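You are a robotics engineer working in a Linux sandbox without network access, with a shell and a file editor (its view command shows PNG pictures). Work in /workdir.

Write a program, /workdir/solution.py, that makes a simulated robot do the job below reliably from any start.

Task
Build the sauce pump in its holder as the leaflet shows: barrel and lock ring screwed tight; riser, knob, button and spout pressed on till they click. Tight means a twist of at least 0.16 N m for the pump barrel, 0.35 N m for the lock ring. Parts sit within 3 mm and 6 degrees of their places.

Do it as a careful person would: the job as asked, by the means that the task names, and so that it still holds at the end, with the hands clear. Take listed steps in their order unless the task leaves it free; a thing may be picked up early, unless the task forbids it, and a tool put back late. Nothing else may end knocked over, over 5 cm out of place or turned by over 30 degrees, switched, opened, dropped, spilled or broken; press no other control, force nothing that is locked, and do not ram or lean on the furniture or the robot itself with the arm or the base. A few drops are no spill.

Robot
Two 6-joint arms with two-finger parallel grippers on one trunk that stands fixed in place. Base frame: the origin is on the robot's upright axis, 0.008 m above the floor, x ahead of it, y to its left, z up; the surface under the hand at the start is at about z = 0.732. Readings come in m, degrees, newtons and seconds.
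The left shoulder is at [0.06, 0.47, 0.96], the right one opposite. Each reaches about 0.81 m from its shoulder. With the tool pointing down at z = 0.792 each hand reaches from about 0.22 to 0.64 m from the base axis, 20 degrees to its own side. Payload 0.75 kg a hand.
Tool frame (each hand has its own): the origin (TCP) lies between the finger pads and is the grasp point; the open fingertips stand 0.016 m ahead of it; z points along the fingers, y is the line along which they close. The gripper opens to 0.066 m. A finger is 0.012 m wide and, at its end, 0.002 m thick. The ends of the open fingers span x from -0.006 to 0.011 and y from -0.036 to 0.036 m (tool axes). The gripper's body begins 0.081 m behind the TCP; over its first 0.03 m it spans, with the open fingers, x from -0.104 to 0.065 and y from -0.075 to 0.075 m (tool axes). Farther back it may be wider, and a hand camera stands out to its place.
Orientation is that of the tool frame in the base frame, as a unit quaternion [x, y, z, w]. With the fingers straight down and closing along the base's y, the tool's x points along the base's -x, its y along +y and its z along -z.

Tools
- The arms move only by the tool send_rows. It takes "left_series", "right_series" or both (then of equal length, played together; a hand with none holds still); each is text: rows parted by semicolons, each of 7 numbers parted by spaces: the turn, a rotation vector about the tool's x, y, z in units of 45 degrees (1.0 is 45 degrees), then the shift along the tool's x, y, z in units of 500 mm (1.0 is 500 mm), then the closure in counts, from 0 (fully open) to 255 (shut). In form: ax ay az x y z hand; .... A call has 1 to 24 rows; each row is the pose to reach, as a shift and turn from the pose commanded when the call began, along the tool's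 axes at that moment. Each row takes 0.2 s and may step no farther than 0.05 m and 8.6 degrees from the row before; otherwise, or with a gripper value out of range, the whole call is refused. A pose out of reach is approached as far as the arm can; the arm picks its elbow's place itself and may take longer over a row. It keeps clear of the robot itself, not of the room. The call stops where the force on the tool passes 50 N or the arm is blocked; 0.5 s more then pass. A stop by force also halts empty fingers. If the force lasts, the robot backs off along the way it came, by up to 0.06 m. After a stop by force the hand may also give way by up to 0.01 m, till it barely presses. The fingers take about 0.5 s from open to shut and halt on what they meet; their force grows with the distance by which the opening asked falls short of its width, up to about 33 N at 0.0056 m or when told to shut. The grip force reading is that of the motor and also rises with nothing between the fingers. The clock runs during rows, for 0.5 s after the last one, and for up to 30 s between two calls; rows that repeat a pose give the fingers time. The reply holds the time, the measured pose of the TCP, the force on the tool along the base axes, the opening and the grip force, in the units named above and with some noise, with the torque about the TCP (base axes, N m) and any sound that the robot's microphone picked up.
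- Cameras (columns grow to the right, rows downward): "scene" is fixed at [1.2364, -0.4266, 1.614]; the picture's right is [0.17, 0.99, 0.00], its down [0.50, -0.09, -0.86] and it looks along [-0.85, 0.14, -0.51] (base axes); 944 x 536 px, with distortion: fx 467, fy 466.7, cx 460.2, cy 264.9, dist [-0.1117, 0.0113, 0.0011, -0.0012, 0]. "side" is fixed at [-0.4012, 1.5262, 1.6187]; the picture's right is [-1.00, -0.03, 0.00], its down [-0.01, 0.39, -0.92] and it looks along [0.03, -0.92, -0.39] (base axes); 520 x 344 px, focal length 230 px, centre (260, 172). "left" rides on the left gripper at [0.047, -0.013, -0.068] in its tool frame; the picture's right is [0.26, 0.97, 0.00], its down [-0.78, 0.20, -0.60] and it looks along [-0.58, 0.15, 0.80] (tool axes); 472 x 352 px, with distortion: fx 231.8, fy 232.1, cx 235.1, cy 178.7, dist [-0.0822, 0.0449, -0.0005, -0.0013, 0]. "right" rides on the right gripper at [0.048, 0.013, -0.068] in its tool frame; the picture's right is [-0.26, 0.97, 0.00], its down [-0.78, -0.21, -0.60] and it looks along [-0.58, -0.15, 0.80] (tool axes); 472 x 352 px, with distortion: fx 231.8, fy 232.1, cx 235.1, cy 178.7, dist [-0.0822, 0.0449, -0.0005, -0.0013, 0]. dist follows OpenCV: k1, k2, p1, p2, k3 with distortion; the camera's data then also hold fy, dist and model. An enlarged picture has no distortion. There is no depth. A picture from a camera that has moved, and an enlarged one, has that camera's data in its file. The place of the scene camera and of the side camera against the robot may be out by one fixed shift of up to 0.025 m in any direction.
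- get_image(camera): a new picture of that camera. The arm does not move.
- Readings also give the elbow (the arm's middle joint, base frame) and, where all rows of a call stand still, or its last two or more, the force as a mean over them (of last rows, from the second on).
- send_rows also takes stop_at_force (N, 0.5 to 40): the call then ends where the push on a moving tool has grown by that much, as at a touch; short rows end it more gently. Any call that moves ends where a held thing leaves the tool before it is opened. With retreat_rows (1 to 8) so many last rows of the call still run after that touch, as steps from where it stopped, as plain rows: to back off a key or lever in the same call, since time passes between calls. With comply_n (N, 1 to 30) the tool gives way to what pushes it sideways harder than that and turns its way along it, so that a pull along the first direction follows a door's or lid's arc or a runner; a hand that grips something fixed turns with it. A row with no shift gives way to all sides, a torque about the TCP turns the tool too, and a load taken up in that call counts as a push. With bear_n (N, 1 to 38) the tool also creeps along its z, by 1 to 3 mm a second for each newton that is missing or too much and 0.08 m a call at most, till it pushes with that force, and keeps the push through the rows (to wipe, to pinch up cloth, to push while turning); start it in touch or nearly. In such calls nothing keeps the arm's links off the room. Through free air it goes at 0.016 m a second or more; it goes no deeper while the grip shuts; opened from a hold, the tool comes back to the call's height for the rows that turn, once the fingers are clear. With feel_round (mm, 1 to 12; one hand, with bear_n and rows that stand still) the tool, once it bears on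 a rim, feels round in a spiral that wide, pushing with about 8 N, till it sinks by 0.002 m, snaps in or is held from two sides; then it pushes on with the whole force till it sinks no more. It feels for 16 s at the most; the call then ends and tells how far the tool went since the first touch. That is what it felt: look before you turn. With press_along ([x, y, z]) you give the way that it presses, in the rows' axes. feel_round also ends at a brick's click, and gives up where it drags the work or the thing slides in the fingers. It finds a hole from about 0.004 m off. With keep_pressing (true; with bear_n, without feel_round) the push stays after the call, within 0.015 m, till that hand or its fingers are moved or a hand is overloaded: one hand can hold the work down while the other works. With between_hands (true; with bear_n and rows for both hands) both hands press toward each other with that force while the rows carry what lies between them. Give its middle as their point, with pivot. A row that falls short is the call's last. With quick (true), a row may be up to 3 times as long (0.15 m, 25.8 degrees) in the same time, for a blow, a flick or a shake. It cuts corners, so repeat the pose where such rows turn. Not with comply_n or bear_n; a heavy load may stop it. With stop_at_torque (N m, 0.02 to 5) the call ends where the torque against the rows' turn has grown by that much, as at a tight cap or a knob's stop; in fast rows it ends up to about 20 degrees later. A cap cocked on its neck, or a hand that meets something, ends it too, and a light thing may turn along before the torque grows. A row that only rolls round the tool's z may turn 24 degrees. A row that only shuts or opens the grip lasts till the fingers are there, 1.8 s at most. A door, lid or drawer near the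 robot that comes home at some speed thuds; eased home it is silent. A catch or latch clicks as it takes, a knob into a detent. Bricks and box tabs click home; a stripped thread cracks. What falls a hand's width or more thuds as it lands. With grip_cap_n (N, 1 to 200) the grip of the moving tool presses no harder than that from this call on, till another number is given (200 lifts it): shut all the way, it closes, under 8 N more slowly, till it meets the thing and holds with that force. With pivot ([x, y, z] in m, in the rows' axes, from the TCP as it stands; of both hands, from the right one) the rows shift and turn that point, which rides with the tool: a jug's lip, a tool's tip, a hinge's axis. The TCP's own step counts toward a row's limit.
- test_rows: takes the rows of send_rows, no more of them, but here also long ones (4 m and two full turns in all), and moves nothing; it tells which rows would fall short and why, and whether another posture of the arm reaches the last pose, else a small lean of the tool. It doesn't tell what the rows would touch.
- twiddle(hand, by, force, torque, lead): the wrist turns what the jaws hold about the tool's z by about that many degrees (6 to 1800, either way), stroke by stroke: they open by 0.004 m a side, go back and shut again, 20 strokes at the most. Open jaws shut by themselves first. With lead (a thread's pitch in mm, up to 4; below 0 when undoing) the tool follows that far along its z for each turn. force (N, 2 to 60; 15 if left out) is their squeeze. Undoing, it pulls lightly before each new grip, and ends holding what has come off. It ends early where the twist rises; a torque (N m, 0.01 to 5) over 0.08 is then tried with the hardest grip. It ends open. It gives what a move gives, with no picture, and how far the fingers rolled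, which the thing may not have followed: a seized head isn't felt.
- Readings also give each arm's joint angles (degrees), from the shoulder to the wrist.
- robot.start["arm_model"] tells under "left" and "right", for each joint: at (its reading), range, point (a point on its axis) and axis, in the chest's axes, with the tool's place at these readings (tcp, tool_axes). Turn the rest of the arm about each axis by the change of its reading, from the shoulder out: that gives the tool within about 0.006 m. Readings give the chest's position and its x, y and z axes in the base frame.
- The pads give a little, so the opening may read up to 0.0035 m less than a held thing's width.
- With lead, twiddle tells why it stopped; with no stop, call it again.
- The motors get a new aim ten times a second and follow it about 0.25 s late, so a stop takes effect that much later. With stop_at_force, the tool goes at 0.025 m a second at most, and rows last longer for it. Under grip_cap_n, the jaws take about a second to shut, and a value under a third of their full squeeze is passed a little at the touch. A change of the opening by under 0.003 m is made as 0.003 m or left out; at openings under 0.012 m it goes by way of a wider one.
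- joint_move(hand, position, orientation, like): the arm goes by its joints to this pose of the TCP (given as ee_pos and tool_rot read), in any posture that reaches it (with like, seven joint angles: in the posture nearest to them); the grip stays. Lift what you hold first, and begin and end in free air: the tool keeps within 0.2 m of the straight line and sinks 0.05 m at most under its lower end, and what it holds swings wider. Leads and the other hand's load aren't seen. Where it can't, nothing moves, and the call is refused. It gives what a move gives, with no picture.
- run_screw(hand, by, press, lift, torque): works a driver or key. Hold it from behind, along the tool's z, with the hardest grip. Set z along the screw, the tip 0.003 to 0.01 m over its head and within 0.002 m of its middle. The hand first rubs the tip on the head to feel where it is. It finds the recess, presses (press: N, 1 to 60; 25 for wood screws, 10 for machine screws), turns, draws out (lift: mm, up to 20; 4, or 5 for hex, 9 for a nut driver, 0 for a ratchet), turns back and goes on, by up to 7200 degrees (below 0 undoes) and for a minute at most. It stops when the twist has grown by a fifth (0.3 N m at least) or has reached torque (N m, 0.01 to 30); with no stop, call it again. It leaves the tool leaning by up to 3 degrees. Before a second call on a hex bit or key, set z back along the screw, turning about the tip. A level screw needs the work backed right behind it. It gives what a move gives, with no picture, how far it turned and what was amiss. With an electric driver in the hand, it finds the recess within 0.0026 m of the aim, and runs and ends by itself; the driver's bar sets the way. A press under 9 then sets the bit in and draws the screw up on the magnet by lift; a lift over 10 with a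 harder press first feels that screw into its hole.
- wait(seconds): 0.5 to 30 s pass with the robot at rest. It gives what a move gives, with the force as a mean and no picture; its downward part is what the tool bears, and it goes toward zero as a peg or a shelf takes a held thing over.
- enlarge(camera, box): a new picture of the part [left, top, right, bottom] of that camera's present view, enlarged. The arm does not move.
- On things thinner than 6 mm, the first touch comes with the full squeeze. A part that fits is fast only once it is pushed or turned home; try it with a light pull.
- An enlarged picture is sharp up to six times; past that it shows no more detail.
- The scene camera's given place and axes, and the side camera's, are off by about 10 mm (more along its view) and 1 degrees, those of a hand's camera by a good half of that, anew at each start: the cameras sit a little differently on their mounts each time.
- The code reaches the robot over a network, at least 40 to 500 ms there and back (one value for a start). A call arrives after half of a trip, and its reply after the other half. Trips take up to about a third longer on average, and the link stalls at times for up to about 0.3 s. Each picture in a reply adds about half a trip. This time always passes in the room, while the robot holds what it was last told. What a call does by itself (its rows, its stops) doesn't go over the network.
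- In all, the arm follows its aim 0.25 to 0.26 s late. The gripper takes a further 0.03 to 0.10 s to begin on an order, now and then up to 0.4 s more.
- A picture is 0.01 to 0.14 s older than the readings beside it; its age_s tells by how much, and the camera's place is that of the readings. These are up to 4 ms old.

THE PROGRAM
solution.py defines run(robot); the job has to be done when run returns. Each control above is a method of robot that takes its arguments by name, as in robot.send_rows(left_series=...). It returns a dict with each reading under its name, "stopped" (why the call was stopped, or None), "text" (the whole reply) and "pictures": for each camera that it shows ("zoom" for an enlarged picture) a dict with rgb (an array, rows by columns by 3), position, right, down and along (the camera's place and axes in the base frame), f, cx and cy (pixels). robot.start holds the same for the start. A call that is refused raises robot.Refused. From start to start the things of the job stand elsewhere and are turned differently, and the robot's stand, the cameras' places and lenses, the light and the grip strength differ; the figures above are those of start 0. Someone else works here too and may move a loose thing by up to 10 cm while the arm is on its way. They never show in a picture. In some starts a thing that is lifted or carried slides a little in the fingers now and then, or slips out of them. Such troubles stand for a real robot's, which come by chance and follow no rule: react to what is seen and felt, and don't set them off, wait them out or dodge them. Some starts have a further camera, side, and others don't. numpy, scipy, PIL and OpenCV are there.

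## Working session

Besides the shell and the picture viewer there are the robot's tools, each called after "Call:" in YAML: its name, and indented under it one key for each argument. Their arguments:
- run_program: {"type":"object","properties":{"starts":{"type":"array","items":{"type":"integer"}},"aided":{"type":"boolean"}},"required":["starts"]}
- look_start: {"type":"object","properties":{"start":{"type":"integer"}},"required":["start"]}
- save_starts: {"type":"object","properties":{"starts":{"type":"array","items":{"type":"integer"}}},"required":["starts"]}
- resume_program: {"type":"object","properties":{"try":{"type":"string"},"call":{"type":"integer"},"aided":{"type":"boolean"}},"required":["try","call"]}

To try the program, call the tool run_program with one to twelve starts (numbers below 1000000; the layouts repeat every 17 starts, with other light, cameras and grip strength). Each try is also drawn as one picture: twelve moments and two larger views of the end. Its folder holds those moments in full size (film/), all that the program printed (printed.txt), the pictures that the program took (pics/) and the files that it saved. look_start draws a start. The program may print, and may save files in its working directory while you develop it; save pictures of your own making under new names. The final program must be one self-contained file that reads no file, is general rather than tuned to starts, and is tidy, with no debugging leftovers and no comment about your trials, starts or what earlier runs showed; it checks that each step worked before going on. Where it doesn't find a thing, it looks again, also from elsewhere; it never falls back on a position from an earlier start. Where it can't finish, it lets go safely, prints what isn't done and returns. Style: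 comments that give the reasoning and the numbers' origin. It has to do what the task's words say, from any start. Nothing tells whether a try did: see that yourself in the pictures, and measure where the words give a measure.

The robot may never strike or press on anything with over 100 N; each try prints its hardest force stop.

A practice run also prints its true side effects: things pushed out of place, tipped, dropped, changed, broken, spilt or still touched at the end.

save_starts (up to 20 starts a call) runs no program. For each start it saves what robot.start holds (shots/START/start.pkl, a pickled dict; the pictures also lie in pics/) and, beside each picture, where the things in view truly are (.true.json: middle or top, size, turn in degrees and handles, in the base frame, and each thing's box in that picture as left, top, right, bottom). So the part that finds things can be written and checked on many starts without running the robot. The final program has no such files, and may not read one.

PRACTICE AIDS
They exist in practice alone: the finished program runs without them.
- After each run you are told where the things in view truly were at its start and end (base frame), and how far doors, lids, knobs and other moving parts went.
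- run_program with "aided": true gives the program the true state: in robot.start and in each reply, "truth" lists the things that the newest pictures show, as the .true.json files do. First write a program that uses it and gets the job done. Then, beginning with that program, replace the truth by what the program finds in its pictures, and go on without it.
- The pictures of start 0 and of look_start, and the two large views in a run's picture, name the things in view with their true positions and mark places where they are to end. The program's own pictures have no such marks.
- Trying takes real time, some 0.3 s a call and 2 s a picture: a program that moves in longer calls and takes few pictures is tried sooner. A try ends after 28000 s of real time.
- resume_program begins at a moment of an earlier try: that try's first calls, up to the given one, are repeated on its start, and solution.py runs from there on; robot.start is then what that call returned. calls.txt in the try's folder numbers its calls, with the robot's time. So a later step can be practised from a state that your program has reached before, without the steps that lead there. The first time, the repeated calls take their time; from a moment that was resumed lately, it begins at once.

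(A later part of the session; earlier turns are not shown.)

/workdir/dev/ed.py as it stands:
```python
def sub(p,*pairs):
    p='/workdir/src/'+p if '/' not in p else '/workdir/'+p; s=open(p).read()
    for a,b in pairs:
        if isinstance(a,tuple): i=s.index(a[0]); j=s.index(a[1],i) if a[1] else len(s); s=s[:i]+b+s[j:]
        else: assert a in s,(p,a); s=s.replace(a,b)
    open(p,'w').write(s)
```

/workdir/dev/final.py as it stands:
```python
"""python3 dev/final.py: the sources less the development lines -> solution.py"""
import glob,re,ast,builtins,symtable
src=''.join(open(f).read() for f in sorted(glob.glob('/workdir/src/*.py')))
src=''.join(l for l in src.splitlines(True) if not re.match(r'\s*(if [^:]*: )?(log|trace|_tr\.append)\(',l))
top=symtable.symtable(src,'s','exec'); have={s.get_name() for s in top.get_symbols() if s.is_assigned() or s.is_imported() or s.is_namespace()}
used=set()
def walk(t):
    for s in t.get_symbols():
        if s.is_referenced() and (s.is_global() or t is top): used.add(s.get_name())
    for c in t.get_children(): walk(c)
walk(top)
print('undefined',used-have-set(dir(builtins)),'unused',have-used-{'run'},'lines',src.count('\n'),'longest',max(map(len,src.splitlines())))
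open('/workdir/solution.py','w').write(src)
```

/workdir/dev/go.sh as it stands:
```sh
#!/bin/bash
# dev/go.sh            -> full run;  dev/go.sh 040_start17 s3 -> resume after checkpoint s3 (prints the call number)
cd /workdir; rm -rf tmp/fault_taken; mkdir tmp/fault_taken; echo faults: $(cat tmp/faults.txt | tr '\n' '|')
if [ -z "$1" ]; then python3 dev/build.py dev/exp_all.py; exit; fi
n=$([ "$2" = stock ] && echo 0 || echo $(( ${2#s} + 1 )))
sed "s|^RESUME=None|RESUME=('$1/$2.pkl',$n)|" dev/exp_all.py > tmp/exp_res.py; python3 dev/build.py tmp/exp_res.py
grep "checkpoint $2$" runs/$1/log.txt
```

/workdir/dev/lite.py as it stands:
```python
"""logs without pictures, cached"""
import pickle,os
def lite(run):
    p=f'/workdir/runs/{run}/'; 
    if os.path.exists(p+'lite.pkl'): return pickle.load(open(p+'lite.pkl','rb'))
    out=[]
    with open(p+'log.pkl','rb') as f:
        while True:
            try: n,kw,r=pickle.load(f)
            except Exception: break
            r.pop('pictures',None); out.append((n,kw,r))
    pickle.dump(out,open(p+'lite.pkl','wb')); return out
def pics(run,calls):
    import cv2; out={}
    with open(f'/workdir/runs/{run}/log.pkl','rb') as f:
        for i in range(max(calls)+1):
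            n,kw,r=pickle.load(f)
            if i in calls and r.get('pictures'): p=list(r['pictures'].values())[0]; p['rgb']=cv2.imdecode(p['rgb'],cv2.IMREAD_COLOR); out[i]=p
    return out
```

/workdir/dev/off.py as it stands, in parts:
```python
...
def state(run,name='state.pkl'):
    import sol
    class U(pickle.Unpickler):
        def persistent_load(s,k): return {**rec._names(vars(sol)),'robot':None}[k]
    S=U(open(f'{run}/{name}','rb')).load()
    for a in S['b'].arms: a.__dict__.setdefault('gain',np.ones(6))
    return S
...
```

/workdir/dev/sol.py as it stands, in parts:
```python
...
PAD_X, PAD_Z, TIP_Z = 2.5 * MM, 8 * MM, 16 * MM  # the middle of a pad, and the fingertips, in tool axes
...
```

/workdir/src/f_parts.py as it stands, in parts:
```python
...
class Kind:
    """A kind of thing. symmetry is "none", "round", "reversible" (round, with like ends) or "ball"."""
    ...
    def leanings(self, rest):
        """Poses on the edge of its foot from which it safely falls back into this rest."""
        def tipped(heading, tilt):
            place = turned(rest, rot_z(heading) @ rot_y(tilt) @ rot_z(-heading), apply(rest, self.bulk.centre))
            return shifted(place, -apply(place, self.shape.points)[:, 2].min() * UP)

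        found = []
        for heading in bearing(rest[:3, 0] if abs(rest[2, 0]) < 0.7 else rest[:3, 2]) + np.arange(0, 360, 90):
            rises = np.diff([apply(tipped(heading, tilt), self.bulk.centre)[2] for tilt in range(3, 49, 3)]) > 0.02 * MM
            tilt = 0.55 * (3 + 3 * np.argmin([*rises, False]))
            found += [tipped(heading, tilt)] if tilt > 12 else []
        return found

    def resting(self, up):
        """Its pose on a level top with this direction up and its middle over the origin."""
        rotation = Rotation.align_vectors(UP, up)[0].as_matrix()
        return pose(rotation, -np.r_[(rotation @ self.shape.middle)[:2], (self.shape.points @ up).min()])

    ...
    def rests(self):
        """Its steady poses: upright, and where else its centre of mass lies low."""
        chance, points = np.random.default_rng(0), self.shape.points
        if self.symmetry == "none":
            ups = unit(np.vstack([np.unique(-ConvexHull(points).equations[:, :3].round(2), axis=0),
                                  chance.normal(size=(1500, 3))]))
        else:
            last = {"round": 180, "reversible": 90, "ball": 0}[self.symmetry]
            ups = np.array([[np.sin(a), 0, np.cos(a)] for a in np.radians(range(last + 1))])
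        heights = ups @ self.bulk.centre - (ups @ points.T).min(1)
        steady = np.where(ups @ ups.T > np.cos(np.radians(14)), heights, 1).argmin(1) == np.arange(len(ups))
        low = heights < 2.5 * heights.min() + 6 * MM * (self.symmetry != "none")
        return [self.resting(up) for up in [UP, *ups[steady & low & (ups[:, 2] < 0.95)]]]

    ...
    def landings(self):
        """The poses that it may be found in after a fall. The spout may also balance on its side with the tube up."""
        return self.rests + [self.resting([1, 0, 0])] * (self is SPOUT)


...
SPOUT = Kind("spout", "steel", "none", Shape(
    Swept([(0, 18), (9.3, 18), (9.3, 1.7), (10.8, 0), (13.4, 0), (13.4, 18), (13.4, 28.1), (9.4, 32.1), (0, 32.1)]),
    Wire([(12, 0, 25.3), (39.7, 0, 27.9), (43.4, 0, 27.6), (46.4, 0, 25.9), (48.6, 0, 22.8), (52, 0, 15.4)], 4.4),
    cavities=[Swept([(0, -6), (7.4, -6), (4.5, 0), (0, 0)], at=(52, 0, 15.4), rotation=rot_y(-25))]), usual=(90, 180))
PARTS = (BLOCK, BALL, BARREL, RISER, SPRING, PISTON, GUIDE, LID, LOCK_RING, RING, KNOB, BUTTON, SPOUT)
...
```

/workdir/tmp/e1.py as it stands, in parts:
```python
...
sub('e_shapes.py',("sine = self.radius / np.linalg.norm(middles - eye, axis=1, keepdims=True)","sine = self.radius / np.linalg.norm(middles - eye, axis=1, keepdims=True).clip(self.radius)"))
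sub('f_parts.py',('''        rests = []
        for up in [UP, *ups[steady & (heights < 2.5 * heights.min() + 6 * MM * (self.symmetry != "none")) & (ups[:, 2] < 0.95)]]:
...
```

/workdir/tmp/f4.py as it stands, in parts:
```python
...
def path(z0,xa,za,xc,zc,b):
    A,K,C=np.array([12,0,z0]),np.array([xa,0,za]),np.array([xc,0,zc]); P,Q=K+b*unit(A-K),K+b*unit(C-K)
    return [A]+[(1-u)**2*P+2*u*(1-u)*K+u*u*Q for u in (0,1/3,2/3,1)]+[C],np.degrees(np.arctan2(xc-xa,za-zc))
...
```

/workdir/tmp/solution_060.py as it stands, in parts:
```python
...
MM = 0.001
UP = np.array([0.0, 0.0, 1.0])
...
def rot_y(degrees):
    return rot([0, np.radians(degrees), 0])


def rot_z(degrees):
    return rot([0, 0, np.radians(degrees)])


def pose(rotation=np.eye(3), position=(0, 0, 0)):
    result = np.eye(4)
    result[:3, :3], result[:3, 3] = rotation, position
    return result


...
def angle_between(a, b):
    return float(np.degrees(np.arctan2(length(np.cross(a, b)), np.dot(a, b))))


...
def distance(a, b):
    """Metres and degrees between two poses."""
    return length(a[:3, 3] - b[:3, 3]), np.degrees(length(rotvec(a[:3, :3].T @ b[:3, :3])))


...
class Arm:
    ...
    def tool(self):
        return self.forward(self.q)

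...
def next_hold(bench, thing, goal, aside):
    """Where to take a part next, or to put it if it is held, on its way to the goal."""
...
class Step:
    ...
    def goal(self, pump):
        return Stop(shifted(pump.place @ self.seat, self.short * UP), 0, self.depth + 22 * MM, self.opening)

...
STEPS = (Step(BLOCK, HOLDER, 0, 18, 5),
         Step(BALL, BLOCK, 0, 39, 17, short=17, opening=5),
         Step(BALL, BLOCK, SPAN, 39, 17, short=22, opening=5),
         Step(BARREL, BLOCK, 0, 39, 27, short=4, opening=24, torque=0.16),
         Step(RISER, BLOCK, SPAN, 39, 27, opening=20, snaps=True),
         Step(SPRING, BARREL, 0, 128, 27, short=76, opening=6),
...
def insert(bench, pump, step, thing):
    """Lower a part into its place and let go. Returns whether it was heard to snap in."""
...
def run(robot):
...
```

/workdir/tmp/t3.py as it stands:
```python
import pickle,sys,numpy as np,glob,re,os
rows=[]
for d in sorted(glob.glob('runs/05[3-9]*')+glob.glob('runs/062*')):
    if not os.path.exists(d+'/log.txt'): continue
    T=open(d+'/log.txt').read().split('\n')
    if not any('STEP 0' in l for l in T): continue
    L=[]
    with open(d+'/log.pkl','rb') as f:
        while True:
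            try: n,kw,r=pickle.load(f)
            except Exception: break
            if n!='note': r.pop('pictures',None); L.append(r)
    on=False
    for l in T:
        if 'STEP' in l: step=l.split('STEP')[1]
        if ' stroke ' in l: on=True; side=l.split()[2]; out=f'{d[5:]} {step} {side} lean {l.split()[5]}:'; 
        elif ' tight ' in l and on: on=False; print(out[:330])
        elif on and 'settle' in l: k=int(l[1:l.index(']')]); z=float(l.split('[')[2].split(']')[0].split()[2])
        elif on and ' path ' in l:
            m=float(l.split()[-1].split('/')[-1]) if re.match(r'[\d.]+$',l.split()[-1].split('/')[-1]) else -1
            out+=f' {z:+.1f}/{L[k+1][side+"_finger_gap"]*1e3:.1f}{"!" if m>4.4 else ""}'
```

```bash
cd /workdir && export OMP_NUM_THREADS=1 && cat > tmp/e4.py <<'E'
import sys; sys.path.insert(0,'dev')
from ed import sub
sub('f_parts.py',("(ups[:, 2] < 0.95)","(ups[:, 2] < 0.7)"),("range(3, 49, 3)]) > 0.02 * MM","range(3, 49, 3)]) > 0.05 * MM"),
('''after a fall. The spout may also balance on its side with the tube up."""
        return self.rests + [self.resting([1, 0, 0])] * (self is SPOUT)''','''after a fall. The spout may also lean on its tube's tip, or lie tube up."""
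        return self.rests + [self.resting(rot_y(tilt) @ UP) for tilt in (-22, 90) if self is SPOUT]'''))
E
python3 tmp/e4.py; python3 dev/build.py; cat > tmp/t1.py <<'E'
import sys; sys.path.insert(0,'dev'); sys.path.insert(0,'tmp')
from off import *
import solution_060 as old
np.set_printoptions(precision=2,suppress=True,linewidth=200)
for k,o in zip(PARTS,old.PARTS):
    f=lambda k:[(round(angle_between(r[:3,2],UP)),[round(distance(l,r)[1]) for l in k.leanings(r)]) for r in k.rests]
    if f(k)!=f(o): print(k.name,f(o),f(k),sep='\n ')
b=state('runs/062_start145','s13.pkl')['b']; t=[t for t in b.things if t.kind is SPOUT][0]
for r in SPOUT.landings[-2:]:
  for yaw in (0,100,200):
    t.place=pose(rot_z(yaw),[.376,-.296,b.table])@r; print(r[2,:3],yaw); h=next_hold(b,t,STEPS[-1].goal(b.pump),False); print(h.width,angle_between(h.tool[:3,2],-UP))
E
python3 tmp/t1.py
: > tmp/faults.txt; dev/go.sh
```

```text
valve block
 [(0, [26, 26, 26, 26]), (90, [26, 21, 26, 16]), (90, [26, 16, 26, 21]), (180, [26, 26, 26, 26]), (51, [26, 26]), (133, [26, 26])]
 [(0, [26, 26, 26, 26]), (90, [26, 20, 26, 16]), (90, [26, 16, 26, 20]), (180, [26, 26, 26, 26]), (51, [26, 26]), (133, [26, 26])]
return spring
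 [(0, [18, 18, 18, 18]), (90, [26, 26])]
 [(0, [17, 17, 17, 17]), (90, [26, 26])]
rod guide
 [(0, [26, 26, 26, 26]), (69, [17]), (136, [18]), (180, [20, 20, 20, 20])]
 [(0, [26, 26, 26, 26]), (69, [17]), (136, [18]), (180, [18, 18, 18, 18])]
pump knob
 [(0, [20, 20, 20, 20]), (56, [26, 26, 26]), (180, [26, 26, 26, 26])]
 [(0, [18, 18, 18, 18]), (56, [26]), (180, [26, 26, 26, 26])]
colour button
 [(0, [26, 26, 26, 26]), (90, [13]), (180, [26, 26, 26, 26])]
 [(0, [26, 26, 26, 26]), (90, []), (180, [26, 26, 26, 26])]
spout
 [(0, [26, 18, 25, 18]), (42, [26, 26]), (90, [26, 18, 26, 26]), (90, [26, 26, 26, 18]), (135, [26, 18, 26]), (135, [26, 26, 18]), (179, [26, 20, 26, 18])]
 [(0, [18, 25, 18]), (90, [26, 18, 26, 26]), (90, [26, 26, 26, 18]), (135, [26, 26]), (135, [26, 26]), (179, [26, 18, 26, 18])]
[-0.37  0.    0.93] 0
plan spout 0.9
0.0268 22.0
[-0.37  0.    0.93] 100
plan spout 0.9
0.0268 21.999999999999996
[-0.37  0.    0.93] 200
plan spout 2.7
0.0268 11.999999999999996
[1. 0. 0.] 0
plan spout 7.3
0.0268 29.999999999999996
[1. 0. 0.] 100
plan spout 3.8
0.0268 39.99999999999998
[1. 0. 0.] 200
plan spout 3.8
0.0268 39.99999999999999
faults:
```

Call:
run_program:
  starts: [140,145,152,154,155,156,158,159,160,161]
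  aided: true

```text
start 140: the program ran to its end; ended at 2429 s after 1039 calls; force stops 0; side effects: none; picture: runs/064_start140/film.png
truly, at the start (base frame, m): valve block middle [0.329, -0.041, 0.75], turned 70.0 degrees; valve ball middle [0.3, -0.283, 0.741], turned 42.0 degrees; return spring middle [0.417, 0.382, 0.755], turned 138.0 degrees; piston middle [0.451, 0.147, 0.786], turned 158.0 degrees; rod guide middle [0.322, 0.085, 0.745], turned -134.0 degrees; pump lid middle [0.418, -0.209, 0.74], turned -93.0 degrees; portion ring middle [0.296, -0.212, 0.737], turned 44.0 degrees; portion ring middle [0.502, -0.382, 0.737], turned -108.0 degrees; pump barrel middle [0.596, -0.077, 0.758], turned -1.0 degrees; riser pipe middle [0.444, -0.054, 0.752], turned -142.0 degrees; lock ring middle [0.316, 0.223, 0.744], turned -34.0 degrees; pump knob middle [0.323, -0.397, 0.744], turned -94.0 degrees; colour button middle [0.682, -0.289, 0.74], turned 57.0 degrees; spout middle [0.608, 0.112, 0.743], turned -73.0 degrees; drying board middle [0.575, -0.255, 0.744], turned -87.0 degrees
truly, at the end (base frame, m): valve block middle [0.485, 0.005, 0.755], turned -88.0 degrees; return spring middle [0.486, 0.032, 0.782], turned -2.0 degrees; pump lid middle [0.486, 0.012, 0.852], turned -89.0 degrees; pump barrel middle [0.484, 0.033, 0.81], turned -102.0 degrees; riser pipe middle [0.487, -0.033, 0.814], turned -79.0 degrees; lock ring middle [0.484, 0.033, 0.859], turned -155.0 degrees; pump knob middle [0.485, 0.033, 0.911], turned 9.0 degrees; colour button middle [0.485, 0.033, 0.925], turned 58.0 degrees; spout middle [0.487, -0.055, 0.869], turned -88.0 degrees; ham rose middle [0.432, -0.643, 0.745], turned -104.0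 degrees; ham rose middle [0.497, -0.638, 0.745], turned 111.0 degrees; ham dish middle [0.497, -0.64, 0.74], turned -87.0 degrees
pump lid: it does not show at its place
spout: it is no longer there

start 145: the program ran to its end; ended at 1911 s after 801 calls; force stops 0; side effects: none; picture: runs/064_start145/film.png
truly, at the start (base frame, m): valve block middle [0.328, -0.08, 0.748], turned -172.0 degrees; valve ball middle [0.577, -0.362, 0.747], turned 154.0 degrees; valve ball middle [0.574, -0.154, 0.739], turned 12.0 degrees; return spring middle [0.357, 0.1, 0.754], turned -36.0 degrees; piston middle [0.288, 0.053, 0.784], turned -24.0 degrees; rod guide middle [0.297, 0.182, 0.743], turned 175.0 degrees; pump lid middle [0.353, -0.29, 0.738], turned -145.0 degrees; portion ring middle [0.533, -0.207, 0.736], turned -99.0 degrees; portion ring middle [0.3, -0.473, 0.736], turned -168.0 degrees; pump barrel middle [0.475, 0.289, 0.756], turned -96.0 degrees; riser pipe middle [0.463, -0.079, 0.754], turned 168.0 degrees; lock ring middle [0.555, 0.155, 0.742], turned 112.0 degrees; pump knob middle [0.634, -0.393, 0.743], turned -158.0 degrees; colour button middle [0.669, -0.296, 0.739], turned 88.0 degrees; spout middle [0.424, -0.482, 0.741], turned -136.0 degrees; drying board middle [0.543, -0.388, 0.742], turned -87.0 degrees
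truly, at the end (base frame, m): valve block middle [0.46, -0.08, 0.753], turned -91.0 degrees; return spring middle [0.461, -0.052, 0.781], turned -88.0 degrees; piston middle [0.46, -0.052, 0.856], turned 28.0 degrees; rod guide middle [0.46, -0.052, 0.861], turned -69.0 degrees; pump lid middle [0.461, -0.074, 0.85], turned -92.0 degrees; portion ring middle [0.46, -0.052, 0.887], turned -88.0 degrees; portion ring middle [0.46, -0.052, 0.878], turned 85.0 degrees; pump barrel middle [0.46, -0.052, 0.809], turned 93.0 degrees; riser pipe middle [0.459, -0.118, 0.813], turned -11.0 degrees; lock ring middle [0.46, -0.051, 0.857], turned 47.0 degrees; pump knob middle [0.46, -0.052, 0.91], turned 178.0 degrees; colour button middle [0.46, -0.052, 0.924], turned 166.0 degrees; spout middle [0.459, -0.139, 0.867], turned -90.0 degrees; ham rose middle [0.375, -0.723, 0.743], turned -107.0 degrees; ham rose middle [0.44, -0.721, 0.743], turned 108.0 degrees; ham dish middle [0.44, -0.724, 0.738], turned -90.0 degrees

start 152: the program ran to its end; ended at 2073 s after 946 calls; force stops 0; side effects: none; picture: runs/064_start152/film.png
truly, at the start (base frame, m): valve block middle [0.369, 0.217, 0.757], turned -174.0 degrees; valve ball middle [0.452, -0.423, 0.748], turned -112.0 degrees; valve ball middle [0.479, -0.073, 0.748], turned 67.0 degrees; return spring middle [0.401, 0.304, 0.762], turned -105.0 degrees; piston middle [0.598, -0.061, 0.793], turned -12.0 degrees; rod guide middle [0.582, 0.133, 0.752], turned -50.0 degrees; pump lid middle [0.349, -0.178, 0.747], turned 148.0 degrees; portion ring middle [0.318, -0.372, 0.744], turned 98.0 degrees; portion ring middle [0.442, -0.344, 0.744], turned 167.0 degrees; pump barrel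 middle [0.325, 0.06, 0.765], turned 21.0 degrees; riser pipe middle [0.592, -0.397, 0.754], turned 24.0 degrees; lock ring middle [0.323, 0.322, 0.751], turned 17.0 degrees; pump knob middle [0.466, -0.493, 0.751], turned -155.0 degrees; colour button middle [0.666, -0.127, 0.747], turned 91.0 degrees; spout middle [0.719, -0.256, 0.749], turned -126.0 degrees; drying board middle [0.558, -0.216, 0.751], turned -90.0 degrees
truly, at the end (base frame, m): valve block middle [0.484, 0.048, 0.762], turned -90.0 degrees; return spring middle [0.485, 0.075, 0.789], turned 172.0 degrees; piston middle [0.485, 0.076, 0.865], turned -33.0 degrees; rod guide middle [0.485, 0.076, 0.87], turned 45.0 degrees; pump lid middle [0.484, 0.055, 0.859], turned -90.0 degrees; portion ring middle [0.485, 0.077, 0.895], turned 53.0 degrees; pump barrel middle [0.484, 0.076, 0.817], turned 78.0 degrees; riser pipe middle [0.484, 0.01, 0.821], turned -180.0 degrees; lock ring middle [0.484, 0.076, 0.866], turned 100.0 degrees; pump knob middle [0.485, 0.076, 0.918], turned -177.0 degrees; colour button middle [0.485, 0.076, 0.932], turned 85.0 degrees; spout middle [0.484, -0.011, 0.876], turned -91.0 degrees; ham rose middle [0.393, -0.595, 0.752], turned -107.0 degrees; ham rose middle [0.458, -0.594, 0.752], turned 108.0 degrees; ham dish middle [0.458, -0.596, 0.747], turned -90.0 degrees; artichoke quarter middle [0.393, -0.724, 0.75], turned -99.0 degrees
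return spring: it is no longer there
return spring: it has shifted in the fingers

start 154: the program ran to its end; ended at 2085 s after 894 calls; force stops 0; side effects: none; picture: runs/064_start154/film.png
truly, at the start (base frame, m): valve block middle [0.366, 0.321, 0.763], turned -160.0 degrees; valve ball middle [0.619, -0.507, 0.754], turned -11.0 degrees; valve ball middle [0.473, -0.421, 0.754], turned -49.0 degrees; return spring middle [0.385, 0.105, 0.769], turned 64.0 degrees; piston middle [0.312, 0.122, 0.799], turned -115.0 degrees; rod guide middle [0.346, 0.023, 0.758], turned 40.0 degrees; pump lid middle [0.401, -0.258, 0.753], turned -97.0 degrees; portion ring middle [0.316, -0.367, 0.751], turned 12.0 degrees; portion ring middle [0.353, -0.038, 0.751], turned -12.0 degrees; pump barrel middle [0.522, 0.17, 0.771], turned 8.0 degrees; riser pipe middle [0.67, -0.308, 0.761], turned -95.0 degrees; lock ring middle [0.39, 0.218, 0.757], turned 177.0 degrees; pump knob middle [0.625, -0.451, 0.758], turned -88.0 degrees; colour button middle [0.276, -0.202, 0.754], turned -137.0 degrees; spout middle [0.545, 0.005, 0.764], turned -180.0 degrees; drying board middle [0.551, -0.29, 0.757], turned -92.0 degrees
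truly, at the end (base frame, m): valve block middle [0.486, -0.024, 0.768], turned -94.0 degrees; rod guide middle [0.489, 0.005, 0.876], turned 10.0 degrees; pump lid middle [0.486, -0.017, 0.865], turned -94.0 degrees; portion ring middle [0.489, 0.005, 0.902], turned -40.0 degrees; portion ring middle [0.489, 0.005, 0.893], turned 76.0 degrees; pump barrel middle [0.488, 0.004, 0.824], turned 176.0 degrees; riser pipe middle [0.484, -0.062, 0.828], turned -50.0 degrees; lock ring middle [0.488, 0.004, 0.872], turned 62.0 degrees; pump knob middle [0.489, 0.005, 0.925], turned 46.0 degrees; colour button middle [0.489, 0.005, 0.939], turned 140.0 degrees; spout middle [0.483, -0.083, 0.882], turned -94.0 degrees; ham rose middle [0.371, -0.663, 0.758], turned -109.0 degrees; ham rose middle [0.436, -0.663, 0.758], turned 106.0 degrees; ham dish middle [0.436, -0.666, 0.753], turned -92.0 degrees; ham rose middle [0.501, -0.666, 0.758], turned -83.0 degrees; artichoke quarter middle [0.366, -0.792, 0.757], turned -101.0 degrees

start 155: the program ran to its end; ended at 2131 s after 939 calls; force stops 0; side effects: none; picture: runs/064_start155/film.png
truly, at the start (base frame, m): valve block middle [0.341, 0.457, 0.759], turned 86.0 degrees; valve ball middle [0.342, -0.36, 0.75], turned -137.0 degrees; valve ball middle [0.553, 0.07, 0.75], turned -60.0 degrees; return spring middle [0.595, 0.205, 0.764], turned -46.0 degrees; piston middle [0.454, 0.339, 0.795], turned 13.0 degrees; rod guide middle [0.312, 0.204, 0.754], turned -73.0 degrees; pump lid middle [0.384, -0.109, 0.749], turned 178.0 degrees; portion ring middle [0.244, -0.194, 0.746], turned -87.0 degrees; portion ring middle [0.427, -0.216, 0.746], turned 175.0 degrees; pump barrel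 middle [0.333, 0.092, 0.767], turned 69.0 degrees; riser pipe middle [0.348, -0.291, 0.756], turned -10.0 degrees; lock ring middle [0.508, 0.262, 0.753], turned -152.0 degrees; pump knob middle [0.642, -0.217, 0.753], turned 58.0 degrees; colour button middle [0.634, -0.133, 0.749], turned -15.0 degrees; spout middle [0.507, -0.387, 0.751], turned 2.0 degrees; drying board middle [0.525, -0.159, 0.753], turned -90.0 degrees
truly, at the end (base frame, m): valve block middle [0.452, 0.106, 0.764], turned -91.0 degrees; piston middle [0.453, 0.134, 0.867], turned -110.0 degrees; pump lid middle [0.453, 0.112, 0.861], turned -92.0 degrees; portion ring middle [0.453, 0.134, 0.897], turned 42.0 degrees; pump barrel middle [0.453, 0.134, 0.819], turned -150.0 degrees; riser pipe middle [0.451, 0.068, 0.823], turned -99.0 degrees; lock ring middle [0.453, 0.134, 0.868], turned -34.0 degrees; pump knob middle [0.453, 0.134, 0.92], turned 44.0 degrees; colour button middle [0.453, 0.134, 0.934], turned 120.0 degrees; spout middle [0.451, 0.046, 0.878], turned -92.0 degrees; ham rose middle [0.357, -0.537, 0.754], turned -108.0 degrees; ham rose middle [0.422, -0.536, 0.754], turned 107.0 degrees; ham dish middle [0.422, -0.538, 0.749], turned -90.0 degrees; artichoke quarter middle [0.357, -0.666, 0.752], turned -99.0 degrees; artichoke quarter middle [0.421, -0.668, 0.752], turned 77.0 degrees; ham rose middle [0.487, -0.536, 0.754], turned -81.0 degrees
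lock ring: it has shifted in the fingers
spout: it slipped out of the fingers

start 156: the program ran to its end; ended at 2104 s after 882 calls; force stops 0; side effects: none; picture: runs/064_start156/film.png
truly, at the start (base frame, m): valve block middle [0.417, 0.457, 0.757], turned -66.0 degrees; valve ball middle [0.335, -0.138, 0.748], turned -179.0 degrees; valve ball middle [0.479, -0.008, 0.748], turned 97.0 degrees; return spring middle [0.533, 0.414, 0.762], turned -74.0 degrees; piston middle [0.345, 0.382, 0.793], turned -61.0 degrees; rod guide middle [0.419, 0.627, 0.752], turned -86.0 degrees; pump lid middle [0.337, 0.089, 0.747], turned 173.0 degrees; portion ring middle [0.472, 0.043, 0.744], turned -35.0 degrees; portion ring middle [0.384, -0.042, 0.744], turned -107.0 degrees; pump barrel middle [0.398, 0.299, 0.765], turned -176.0 degrees; riser pipe middle [0.509, 0.304, 0.757], turned 148.0 degrees; lock ring middle [0.282, 0.263, 0.751], turned -123.0 degrees; pump knob middle [0.531, -0.29, 0.751], turned 23.0 degrees; colour button middle [0.432, -0.033, 0.747], turned 128.0 degrees; spout middle [0.643, 0.163, 0.75], turned -101.0 degrees; drying board middle [0.573, -0.064, 0.751], turned -83.0 degrees
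truly, at the end (base frame, m): valve block middle [0.468, 0.189, 0.762], turned -84.0 degrees; piston middle [0.466, 0.216, 0.865], turned 107.0 degrees; pump lid middle [0.468, 0.194, 0.859], turned -86.0 degrees; portion ring middle [0.465, 0.216, 0.895], turned -84.0 degrees; portion ring middle [0.466, 0.216, 0.886], turned -135.0 degrees; pump barrel middle [0.465, 0.217, 0.817], turned 52.0 degrees; riser pipe middle [0.472, 0.151, 0.821], turned -42.0 degrees; lock ring middle [0.465, 0.217, 0.866], turned -144.0 degrees; pump knob middle [0.466, 0.216, 0.918], turned 117.0 degrees; colour button middle [0.466, 0.216, 0.932], turned 76.0 degrees; spout middle [0.474, 0.13, 0.876], turned -84.0 degrees; ham rose middle [0.454, -0.46, 0.752], turned -100.0 degrees; artichoke quarter middle [0.47, -0.588, 0.75], turned -92.0 degrees; ham rose middle [0.519, -0.45, 0.752], turned 115.0 degrees; ham dish middle [0.519, -0.453, 0.747], turned -83.0 degrees; artichoke quarter middle [0.534, -0.581, 0.75], turned 85.0 degrees
spout: it is no longer there

start 158: the program ran to its end; ended at 2136 s after 955 calls; force stops 0; side effects: none; picture: runs/064_start158/film.png
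truly, at the start (base frame, m): valve block middle [0.586, 0.272, 0.759], turned -100.0 degrees; valve ball middle [0.524, 0.05, 0.755], turned 45.0 degrees; valve ball middle [0.558, -0.12, 0.758], turned 167.0 degrees; return spring middle [0.347, 0.145, 0.764], turned 123.0 degrees; piston middle [0.623, 0.168, 0.795], turned 170.0 degrees; rod guide middle [0.3, 0.222, 0.754], turned -91.0 degrees; pump lid middle [0.371, -0.107, 0.749], turned -71.0 degrees; portion ring middle [0.38, -0.285, 0.746], turned 13.0 degrees; portion ring middle [0.479, -0.255, 0.746], turned -152.0 degrees; pump barrel middle [0.307, 0.324, 0.767], turned 146.0 degrees; riser pipe middle [0.601, -0.047, 0.762], turned 33.0 degrees; lock ring middle [0.453, 0.463, 0.753], turned 114.0 degrees; pump knob middle [0.473, -0.408, 0.753], turned -5.0 degrees; colour button middle [0.599, -0.317, 0.749], turned -90.0 degrees; spout middle [0.57, 0.141, 0.757], turned 105.0 degrees; drying board middle [0.591, -0.162, 0.753], turned -94.0 degrees
truly, at the end (base frame, m): valve block middle [0.482, 0.065, 0.764], turned -91.0 degrees; pump lid middle [0.482, 0.071, 0.861], turned -92.0 degrees; portion ring middle [0.483, 0.094, 0.897], turned 44.0 degrees; pump barrel middle [0.482, 0.093, 0.819], turned 60.0 degrees; riser pipe middle [0.481, 0.027, 0.823], turned -94.0 degrees; lock ring middle [0.482, 0.094, 0.868], turned -99.0 degrees; pump knob middle [0.483, 0.094, 0.92], turned 148.0 degrees; colour button middle [0.483, 0.094, 0.934], turned 124.0 degrees; spout middle [0.48, 0.006, 0.878], turned -92.0 degrees; ham rose middle [0.392, -0.577, 0.754], turned -107.0 degrees; ham rose middle [0.457, -0.575, 0.754], turned 108.0 degrees; ham dish middle [0.457, -0.578, 0.749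], turned -90.0 degrees; artichoke quarter middle [0.392, -0.706, 0.752], turned -99.0 degrees; ham rose middle [0.522, -0.574, 0.754], turned -81.0 degrees; artichoke quarter middle [0.457, -0.707, 0.752], turned 78.0 degrees; artichoke dish middle [0.457, -0.708, 0.749], turned -90.0 degrees
valve ball: the hand does not get there
pump lid: it slipped out of the fingers

start 159: the program ran to its end; ended at 2119 s after 968 calls; force stops 0; side effects: none; picture: runs/064_start159/film.png
truly, at the start (base frame, m): valve block middle [0.326, 0.12, 0.756], turned 147.0 degrees; valve ball middle [0.689, -0.179, 0.747], turned -163.0 degrees; return spring middle [0.52, 0.294, 0.762], turned 164.0 degrees; piston middle [0.385, 0.232, 0.792], turned 126.0 degrees; rod guide middle [0.651, 0.087, 0.751], turned 29.0 degrees; pump lid middle [0.443, -0.222, 0.746], turned 96.0 degrees; portion ring middle [0.385, -0.397, 0.744], turned -5.0 degrees; portion ring middle [0.334, -0.266, 0.744], turned -50.0 degrees; pump barrel middle [0.295, 0.345, 0.764], turned 70.0 degrees; riser pipe middle [0.348, -0.076, 0.754], turned -60.0 degrees; lock ring middle [0.46, 0.149, 0.75], turned -100.0 degrees; pump knob middle [0.771, -0.411, 0.751], turned 149.0 degrees; colour button middle [0.32, -0.319, 0.747], turned 124.0 degrees; spout middle [0.605, -0.118, 0.749], turned 120.0 degrees; drying board middle [0.589, -0.3, 0.75], turned -84.0 degrees
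truly, at the end (base frame, m): valve block middle [0.487, -0.044, 0.761], turned -85.0 degrees; piston middle [0.485, -0.016, 0.864], turned -166.0 degrees; rod guide middle [0.485, -0.016, 0.869], turned -2.0 degrees; pump lid middle [0.486, -0.038, 0.858], turned -86.0 degrees; portion ring middle [0.485, -0.016, 0.886], turned -52.0 degrees; portion ring middle [0.485, -0.016, 0.895], turned 77.0 degrees; pump barrel middle [0.485, -0.017, 0.817], turned 170.0 degrees; riser pipe middle [0.49, -0.082, 0.821], turned -85.0 degrees; lock ring middle [0.485, -0.016, 0.865], turned -75.0 degrees; pump knob middle [0.485, -0.016, 0.918], turned 148.0 degrees; colour button middle [0.485, -0.016, 0.932], turned -137.0 degrees; spout middle [0.492, -0.103, 0.875], turned -85.0 degrees; ham rose middle [0.464, -0.694, 0.751], turned -101.0 degrees
spout: it is no longer there

start 160: the program ran to its end; ended at 2321 s after 932 calls; force stops 0; side effects: none; picture: runs/064_start160/film.png
truly, at the start (base frame, m): valve block middle [0.348, 0.148, 0.751], turned -64.0 degrees; valve ball middle [0.369, -0.04, 0.742], turned -123.0 degrees; valve ball middle [0.441, -0.272, 0.742], turned -52.0 degrees; return spring middle [0.412, 0.45, 0.756], turned 103.0 degrees; piston middle [0.58, 0.239, 0.787], turned -44.0 degrees; rod guide middle [0.333, 0.335, 0.746], turned 128.0 degrees; pump lid middle [0.383, -0.145, 0.741], turned -95.0 degrees; portion ring middle [0.37, -0.255, 0.738], turned -135.0 degrees; portion ring middle [0.391, 0.017, 0.738], turned 172.0 degrees; pump barrel middle [0.448, 0.344, 0.759], turned 76.0 degrees; riser pipe middle [0.334, -0.397, 0.749], turned 0.0 degrees; lock ring middle [0.628, -0.022, 0.745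], turned 142.0 degrees; pump knob middle [0.548, -0.386, 0.745], turned -97.0 degrees; colour button middle [0.678, -0.162, 0.742], turned 121.0 degrees; spout middle [0.279, -0.292, 0.744], turned -13.0 degrees; drying board middle [0.54, -0.23, 0.745], turned -95.0 degrees
truly, at the end (base frame, m): valve block middle [0.491, 0.04, 0.756], turned -97.0 degrees; return spring middle [0.494, 0.068, 0.783], turned 14.0 degrees; piston middle [0.494, 0.069, 0.859], turned -146.0 degrees; pump lid middle [0.492, 0.046, 0.853], turned -97.0 degrees; pump barrel middle [0.494, 0.068, 0.812], turned -155.0 degrees; riser pipe middle [0.486, 0.003, 0.816], turned -101.0 degrees; lock ring middle [0.494, 0.068, 0.86], turned 154.0 degrees; pump knob middle [0.494, 0.069, 0.913], turned -5.0 degrees; spout middle [0.484, -0.019, 0.87], turned -96.0 degrees; ham rose middle [0.34, -0.592, 0.746], turned -113.0 degrees; ham rose middle [0.405, -0.596, 0.746], turned 102.0 degrees; ham dish middle [0.404, -0.599, 0.741], turned -95.0 degrees; artichoke quarter middle [0.327, -0.72, 0.744], turned -104.0 degrees; ham rose middle [0.469, -0.602, 0.746], turned -86.0 degrees; artichoke quarter middle [0.392, -0.728, 0.744], turned 72.0 degrees; artichoke dish middle [0.392, -0.728, 0.741], turned -95.0 degrees
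riser pipe: it has shifted in the fingers
riser pipe: it does not go in
spout: it slipped out of the fingers

start 161: the program ran to its end; ended at 2567 s after 1182 calls; force stops 0; side effects: none; picture: runs/064_start161/film.png
truly, at the start (base frame, m): valve block middle [0.308, 0.053, 0.75], turned 79.0 degrees; valve ball middle [0.373, -0.372, 0.747], turned -36.0 degrees; valve ball middle [0.519, -0.123, 0.746], turned -116.0 degrees; return spring middle [0.547, 0.17, 0.755], turned -98.0 degrees; piston middle [0.507, 0.092, 0.786], turned 20.0 degrees; rod guide middle [0.409, 0.174, 0.745], turned -103.0 degrees; pump lid middle [0.368, -0.253, 0.74], turned 88.0 degrees; portion ring middle [0.373, -0.372, 0.737], turned -76.0 degrees; pump barrel middle [0.412, 0.091, 0.758], turned -168.0 degrees; riser pipe middle [0.711, -0.287, 0.748], turned -154.0 degrees; lock ring middle [0.627, 0.016, 0.744], turned 146.0 degrees; pump knob middle [0.647, -0.101, 0.744], turned 60.0 degrees; colour button middle [0.478, -0.472, 0.74], turned -101.0 degrees; spout middle [0.512, -0.326, 0.743], turned -58.0 degrees; drying board middle [0.594, -0.309, 0.744], turned -88.0 degrees
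truly, at the end (base frame, m): valve block middle [0.511, -0.046, 0.755], turned -90.0 degrees; return spring middle [0.511, -0.018, 0.782], turned -69.0 degrees; piston middle [0.512, -0.017, 0.858], turned 75.0 degrees; rod guide middle [0.512, -0.017, 0.863], turned 25.0 degrees; pump lid middle [0.511, -0.04, 0.852], turned -90.0 degrees; portion ring middle [0.512, -0.017, 0.879], turned -121.0 degrees; pump barrel middle [0.511, -0.018, 0.81], turned -105.0 degrees; riser pipe middle [0.511, -0.084, 0.814], turned -60.0 degrees; lock ring middle [0.511, -0.018, 0.859], turned -149.0 degrees; pump knob middle [0.512, -0.017, 0.911], turned -132.0 degrees; colour button middle [0.512, -0.017, 0.925], turned 170.0 degrees; spout middle [0.511, -0.105, 0.869], turned -89.0 degrees; ham rose middle [0.44, -0.692, 0.745], turned -105.0 degrees; ham rose middle [0.505, -0.688, 0.745], turned 110.0 degrees
valve block: it is no longer there
pump barrel: it does not go in
pump barrel: it does not go in
pump barrel: it does not go in
```

```bash
cd /workdir; python3 dev/judge.py 064; python3 dev/final.py; cp solution.py tmp/solution_064.py; for d in runs/064*; do echo $d; grep -B1 " tight " $d/log.txt | awk '/path/{print "   ",$(NF-5),$(NF-4),$(NF-3),$(NF-2),$(NF-1),$NF} /tight/{print "   ",$2,$3,$4,$5}' 2>/dev/null; done; sed -i "s/glob.glob('runs\/05\[3-9\]\*')+glob.glob('runs\/062\*')/glob.glob('runs\/064*')/" tmp/t3.py; python3 tmp/t3.py | cut -c1-200
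```

```text
064_start140 snaps 4 []
064_start145 snaps 4 []
064_start152 snaps 4 []
064_start154 snaps 4 []
064_start155 snaps 4 []
064_start156 snaps 4 []
064_start158 snaps 4 []
064_start159 snaps 4 []
064_start160 snaps 4 []
064_start161 snaps 4 []
undefined set() unused {'FINGER_SECTIONS'} lines 2646 longest 137
runs/064_start140
    96:0.21/-1/0.7/3.8 108:0.33/0/1.2/3.6 109:0.34/1/1.3/3.5 110:0.39/0/1.7/3.6 111:0.54/1/2.2/3.8 112:0.64/1/2.3/3.9
    tight True 16.0 4
    42:0.34/10/1.1/0.7 43:0.54/17/1.4/0.8 44:0.51/13/2.0/0.7 45:0.62/17/2.2/0.8 46:0.69/17/2.3/0.9 47:0.75/18/2.6/1.1
    tight True -11.0 12
runs/064_start145
    149:0.25/14/0.9/0.9 153:0.25/18/0.9/1.0 157:0.36/10/1.6/1.0 158:0.37/15/1.2/1.0 159:0.58/15/2.0/1.1 160:0.60/15/2.4/1.3
    tight True -8.0 12
    232:0.21/6/0.7/2.9 236:0.44/5/1.8/3.0 237:0.49/8/2.0/2.9 238:0.58/9/2.2/2.8 239:0.66/11/2.4/2.7 240:0.68/14/2.8/2.6
    tight True -12.0 12
runs/064_start152
    [291] path 4:0.17/18/0.8/0.8 8:0.19/18/0.7/0.9 12:0.43/18/1.9/1.2 13:0.58/14/2.3/1.3
    tight True -9.0 12
    59:0.47/15/2.1/3.0 60:0.52/14/2.3/3.0 61:0.57/16/2.4/2.4 62:0.61/14/2.8/2.4 63:0.67/12/2.7/2.4 64:0.75/16/3.0/2.1
    tight True -40.0 12
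runs/064_start154
    74:0.31/11/0.5/0.3 75:0.32/12/0.5/0.4 76:0.31/11/0.6/0.6 77:0.30/11/0.6/0.6 81:0.56/10/1.2/1.0 82:0.58/11/1.4/1.2
    tight True -10.0 12
    68:0.38/10/0.9/0.7 69:0.51/10/1.2/0.8 70:0.58/10/1.1/0.9 71:0.61/14/1.4/0.9 72:0.66/14/1.7/1.1 73:0.76/13/1.8/1.0
    tight True -33.0 12
runs/064_start155
    136:0.20/7/1.0/1.4 140:0.28/6/1.0/1.5 141:0.24/7/1.0/1.5 145:0.37/7/1.2/1.6 146:0.44/8/1.7/1.7 147:0.60/6/2.2/1.7
    tight True 5.0 8
    239:0.49/10/1.8/2.5 240:0.48/10/2.0/2.6 241:0.49/9/2.0/2.8 242:0.56/9/2.2/2.9 243:0.62/8/2.1/3.0 244:0.60/9/2.2/3.1
    tight True -16.0 12
runs/064_start156
    148:0.10/11/0.6/1.3 152:0.17/8/0.8/1.3 156:0.15/10/0.7/1.3 160:0.18/10/0.8/1.3 164:0.66/10/3.0/1.8 165:0.76/9/3.0/2.0
    tight True -13.0 12
    249:0.37/12/1.6/1.0 250:0.44/11/1.9/1.0 251:0.54/12/1.8/1.1 252:0.56/11/2.4/1.2 253:0.65/11/2.7/1.1 254:0.74/11/2.7/1.2
    tight True -26.0 12
runs/064_start158
    152:0.26/15/1.3/0.9 153:0.26/15/1.3/0.9 154:0.27/14/1.4/0.9 155:0.31/14/1.4/1.0 156:0.60/14/2.2/1.0 157:0.74/14/3.1/1.0
    tight True -5.0 12
    224:0.06/15/0.4/1.1 228:0.05/16/0.4/1.1 232:0.22/17/0.9/1.1 236:0.55/20/1.8/1.1 237:0.60/20/2.1/1.1 238:0.64/18/2.4/1.2
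    tight True -10.0 12
runs/064_start159
    84:0.17/8/0.7/0.9 88:0.24/9/0.5/1.0 92:0.22/9/0.7/1.0 96:0.23/9/0.7/1.1 100:0.67/8/1.8/1.1 101:0.52/10/1.3/1.2
    tight True -1.0 12
    44:0.25/18/0.6/0.9 48:0.49/18/1.1/1.0 49:0.48/14/1.5/1.1 50:0.54/15/1.6/1.0 51:0.64/16/1.8/0.9 52:0.64/17/1.8/0.8
    tight True -16.0 12
runs/064_start160
    24:0.12/16/0.9/1.4 28:0.19/16/1.1/1.6 32:0.22/17/0.8/1.4 36:0.19/17/1.1/1.6 40:1.10/16/4.3/1.8 41:1.35/16/5.1/1.8
    tight True -9.0 12
    129:0.39/10/1.6/1.3 130:0.41/10/1.8/1.3 131:0.51/11/1.9/1.4 132:0.60/11/2.2/1.0 133:0.61/17/2.4/1.0 134:0.73/11/2.7/0.9
    tight True -14.0 12
runs/064_start161
    41:0.43/16/1.6/1.6 42:0.45/16/1.4/1.9 43:0.36/15/1.0/2.2 44:0.39/15/1.2/2.3 45:0.54/14/1.7/2.4 46:0.70/13/2.2/2.2
    tight True -22.0 12
    24:0.48/18/0.9/1.2 25:0.54/16/1.0/1.1 26:0.58/16/1.2/1.0 27:0.63/17/1.7/1.1 28:0.73/17/1.5/1.1 29:0.79/17/1.4/1.0
    tight True -10.99999999999909 12
064_start140  3 pump barrel left lean 15: -2.0/53.3! -2.0/51.8 -0.1/53.3 +0.1/52.9! -1.6/51.8 -0.8/53.3 -0.3/52.9
064_start140  9 lock ring left lean 15: +0.5/55.9 +1.1/55.9 -0.9/55.1 -1.4/55.1 -2.1/55.5 -1.6/55.9 -2.5/55.9 +0.9/55.9 -0.1/55.5 +0.7/54.8
064_start145  3 pump barrel right lean 0: -1.3/52.5 -2.7/53.6 +0.9/52.5
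064_start145  9 lock ring right lean 0: -0.5/55.1 -0.2/55.9 -0.3/54.8 +1.5/55.5
064_start152  3 pump barrel left lean 10: -0.6/52.8! +0.2/53.2! +0.3/52.8! +0.3/51.4! -1.1/52.6! -0.7/53.2! -1.1/51.7
064_start152  9 lock ring left lean 10: +0.9/55.7! +0.8/55.0! -0.1/55.1! +1.1/55.7! +2.0/55.1! +2.7/54.9! -1.3/55.1! -0.8/55.2! -1.3/55.8! -1.0/55.8! -2.8/55.5! -1.8/55.8! +1.5/55.5! -3.0/55.0
064_start154  3 pump barrel left lean 25: -1.4/52.5 +0.1/53.6 -0.9/51.8 +1.4/53.2 -0.7/52.8 +0.6/52.8 +1.1/53.2
064_start154  9 lock ring left lean 25: -1.7/55.3 +1.0/55.6 +1.0/54.9 +0.1/55.6 -0.9/55.6 -0.6/55.3 +0.6/55.6 +0.9/54.9 -1.2/55.6 -0.4/55.6 -1.7/55.3
064_start155  3 pump barrel left lean 0: -0.2/52.8 -0.6/53.6 -1.1/52.0
064_start155  9 lock ring left lean 0: -0.1/55.6 -0.5/55.2 -0.6/55.6 +0.2/55.6
064_start156  3 pump barrel left lean 0: -1.5/52.8 -0.1/53.7 -0.9/51.9
064_start156  9 lock ring left lean 0: +1.6/54.9 -0.9/55.8 +0.6/55.2 -0.4/55.5
064_start158  3 pump barrel left lean 0: +1.4/53.5 +0.1/52.0 +1.9/53.5
064_start158  9 lock ring left lean 0: +1.8/55.0 -0.1/55.5 -1.3/55.8 +1.7/55.0
064_start159  3 pump barrel right lean 20: -0.1/53.3 +1.1/53.3 -2.2/52.7 +0.1/51.8 -0.3/51.8 +1.1/52.7
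064_start159  9 lock ring right lean 20: +1.0/54.9 +0.0/55.5 +0.2/55.8 -0.7/55.8 -0.8/55.8 -0.7/55.5 -0.3/54.9 -0.6/54.9 -2.3/55.2 -2.3/55.5
064_start160  3 pump barrel left lean 5: -0.4/52.2 -1.9/52.5 +3.0/53.4 -1.5/53.1 +0.7/51.6
064_start160  9 lock ring left lean 5: -2.3/55.2 -0.1/54.9 -2.0/54.9 -1.1/55.2 -0.7/55.5 +1.1/55.8 -1.9/55.8
064_start161  3 pump barrel right lean 25: +0.2/52.2 +0.3/52.7 +0.1/53.1 +2.7/53.4 +1.6/53.6 +0.0/53.6 +0.6/53.4
064_start161  9 lock ring right lean 25: -0.7/55.2 -2.1/55.0 -0.2/55.4 +0.6/55.7 +0.6/55.9 +0.1/55.4 +1.4/55.0 -0.7/55.4 +1.5/55.4 +1.4/55.9 +1.4/55.9
```

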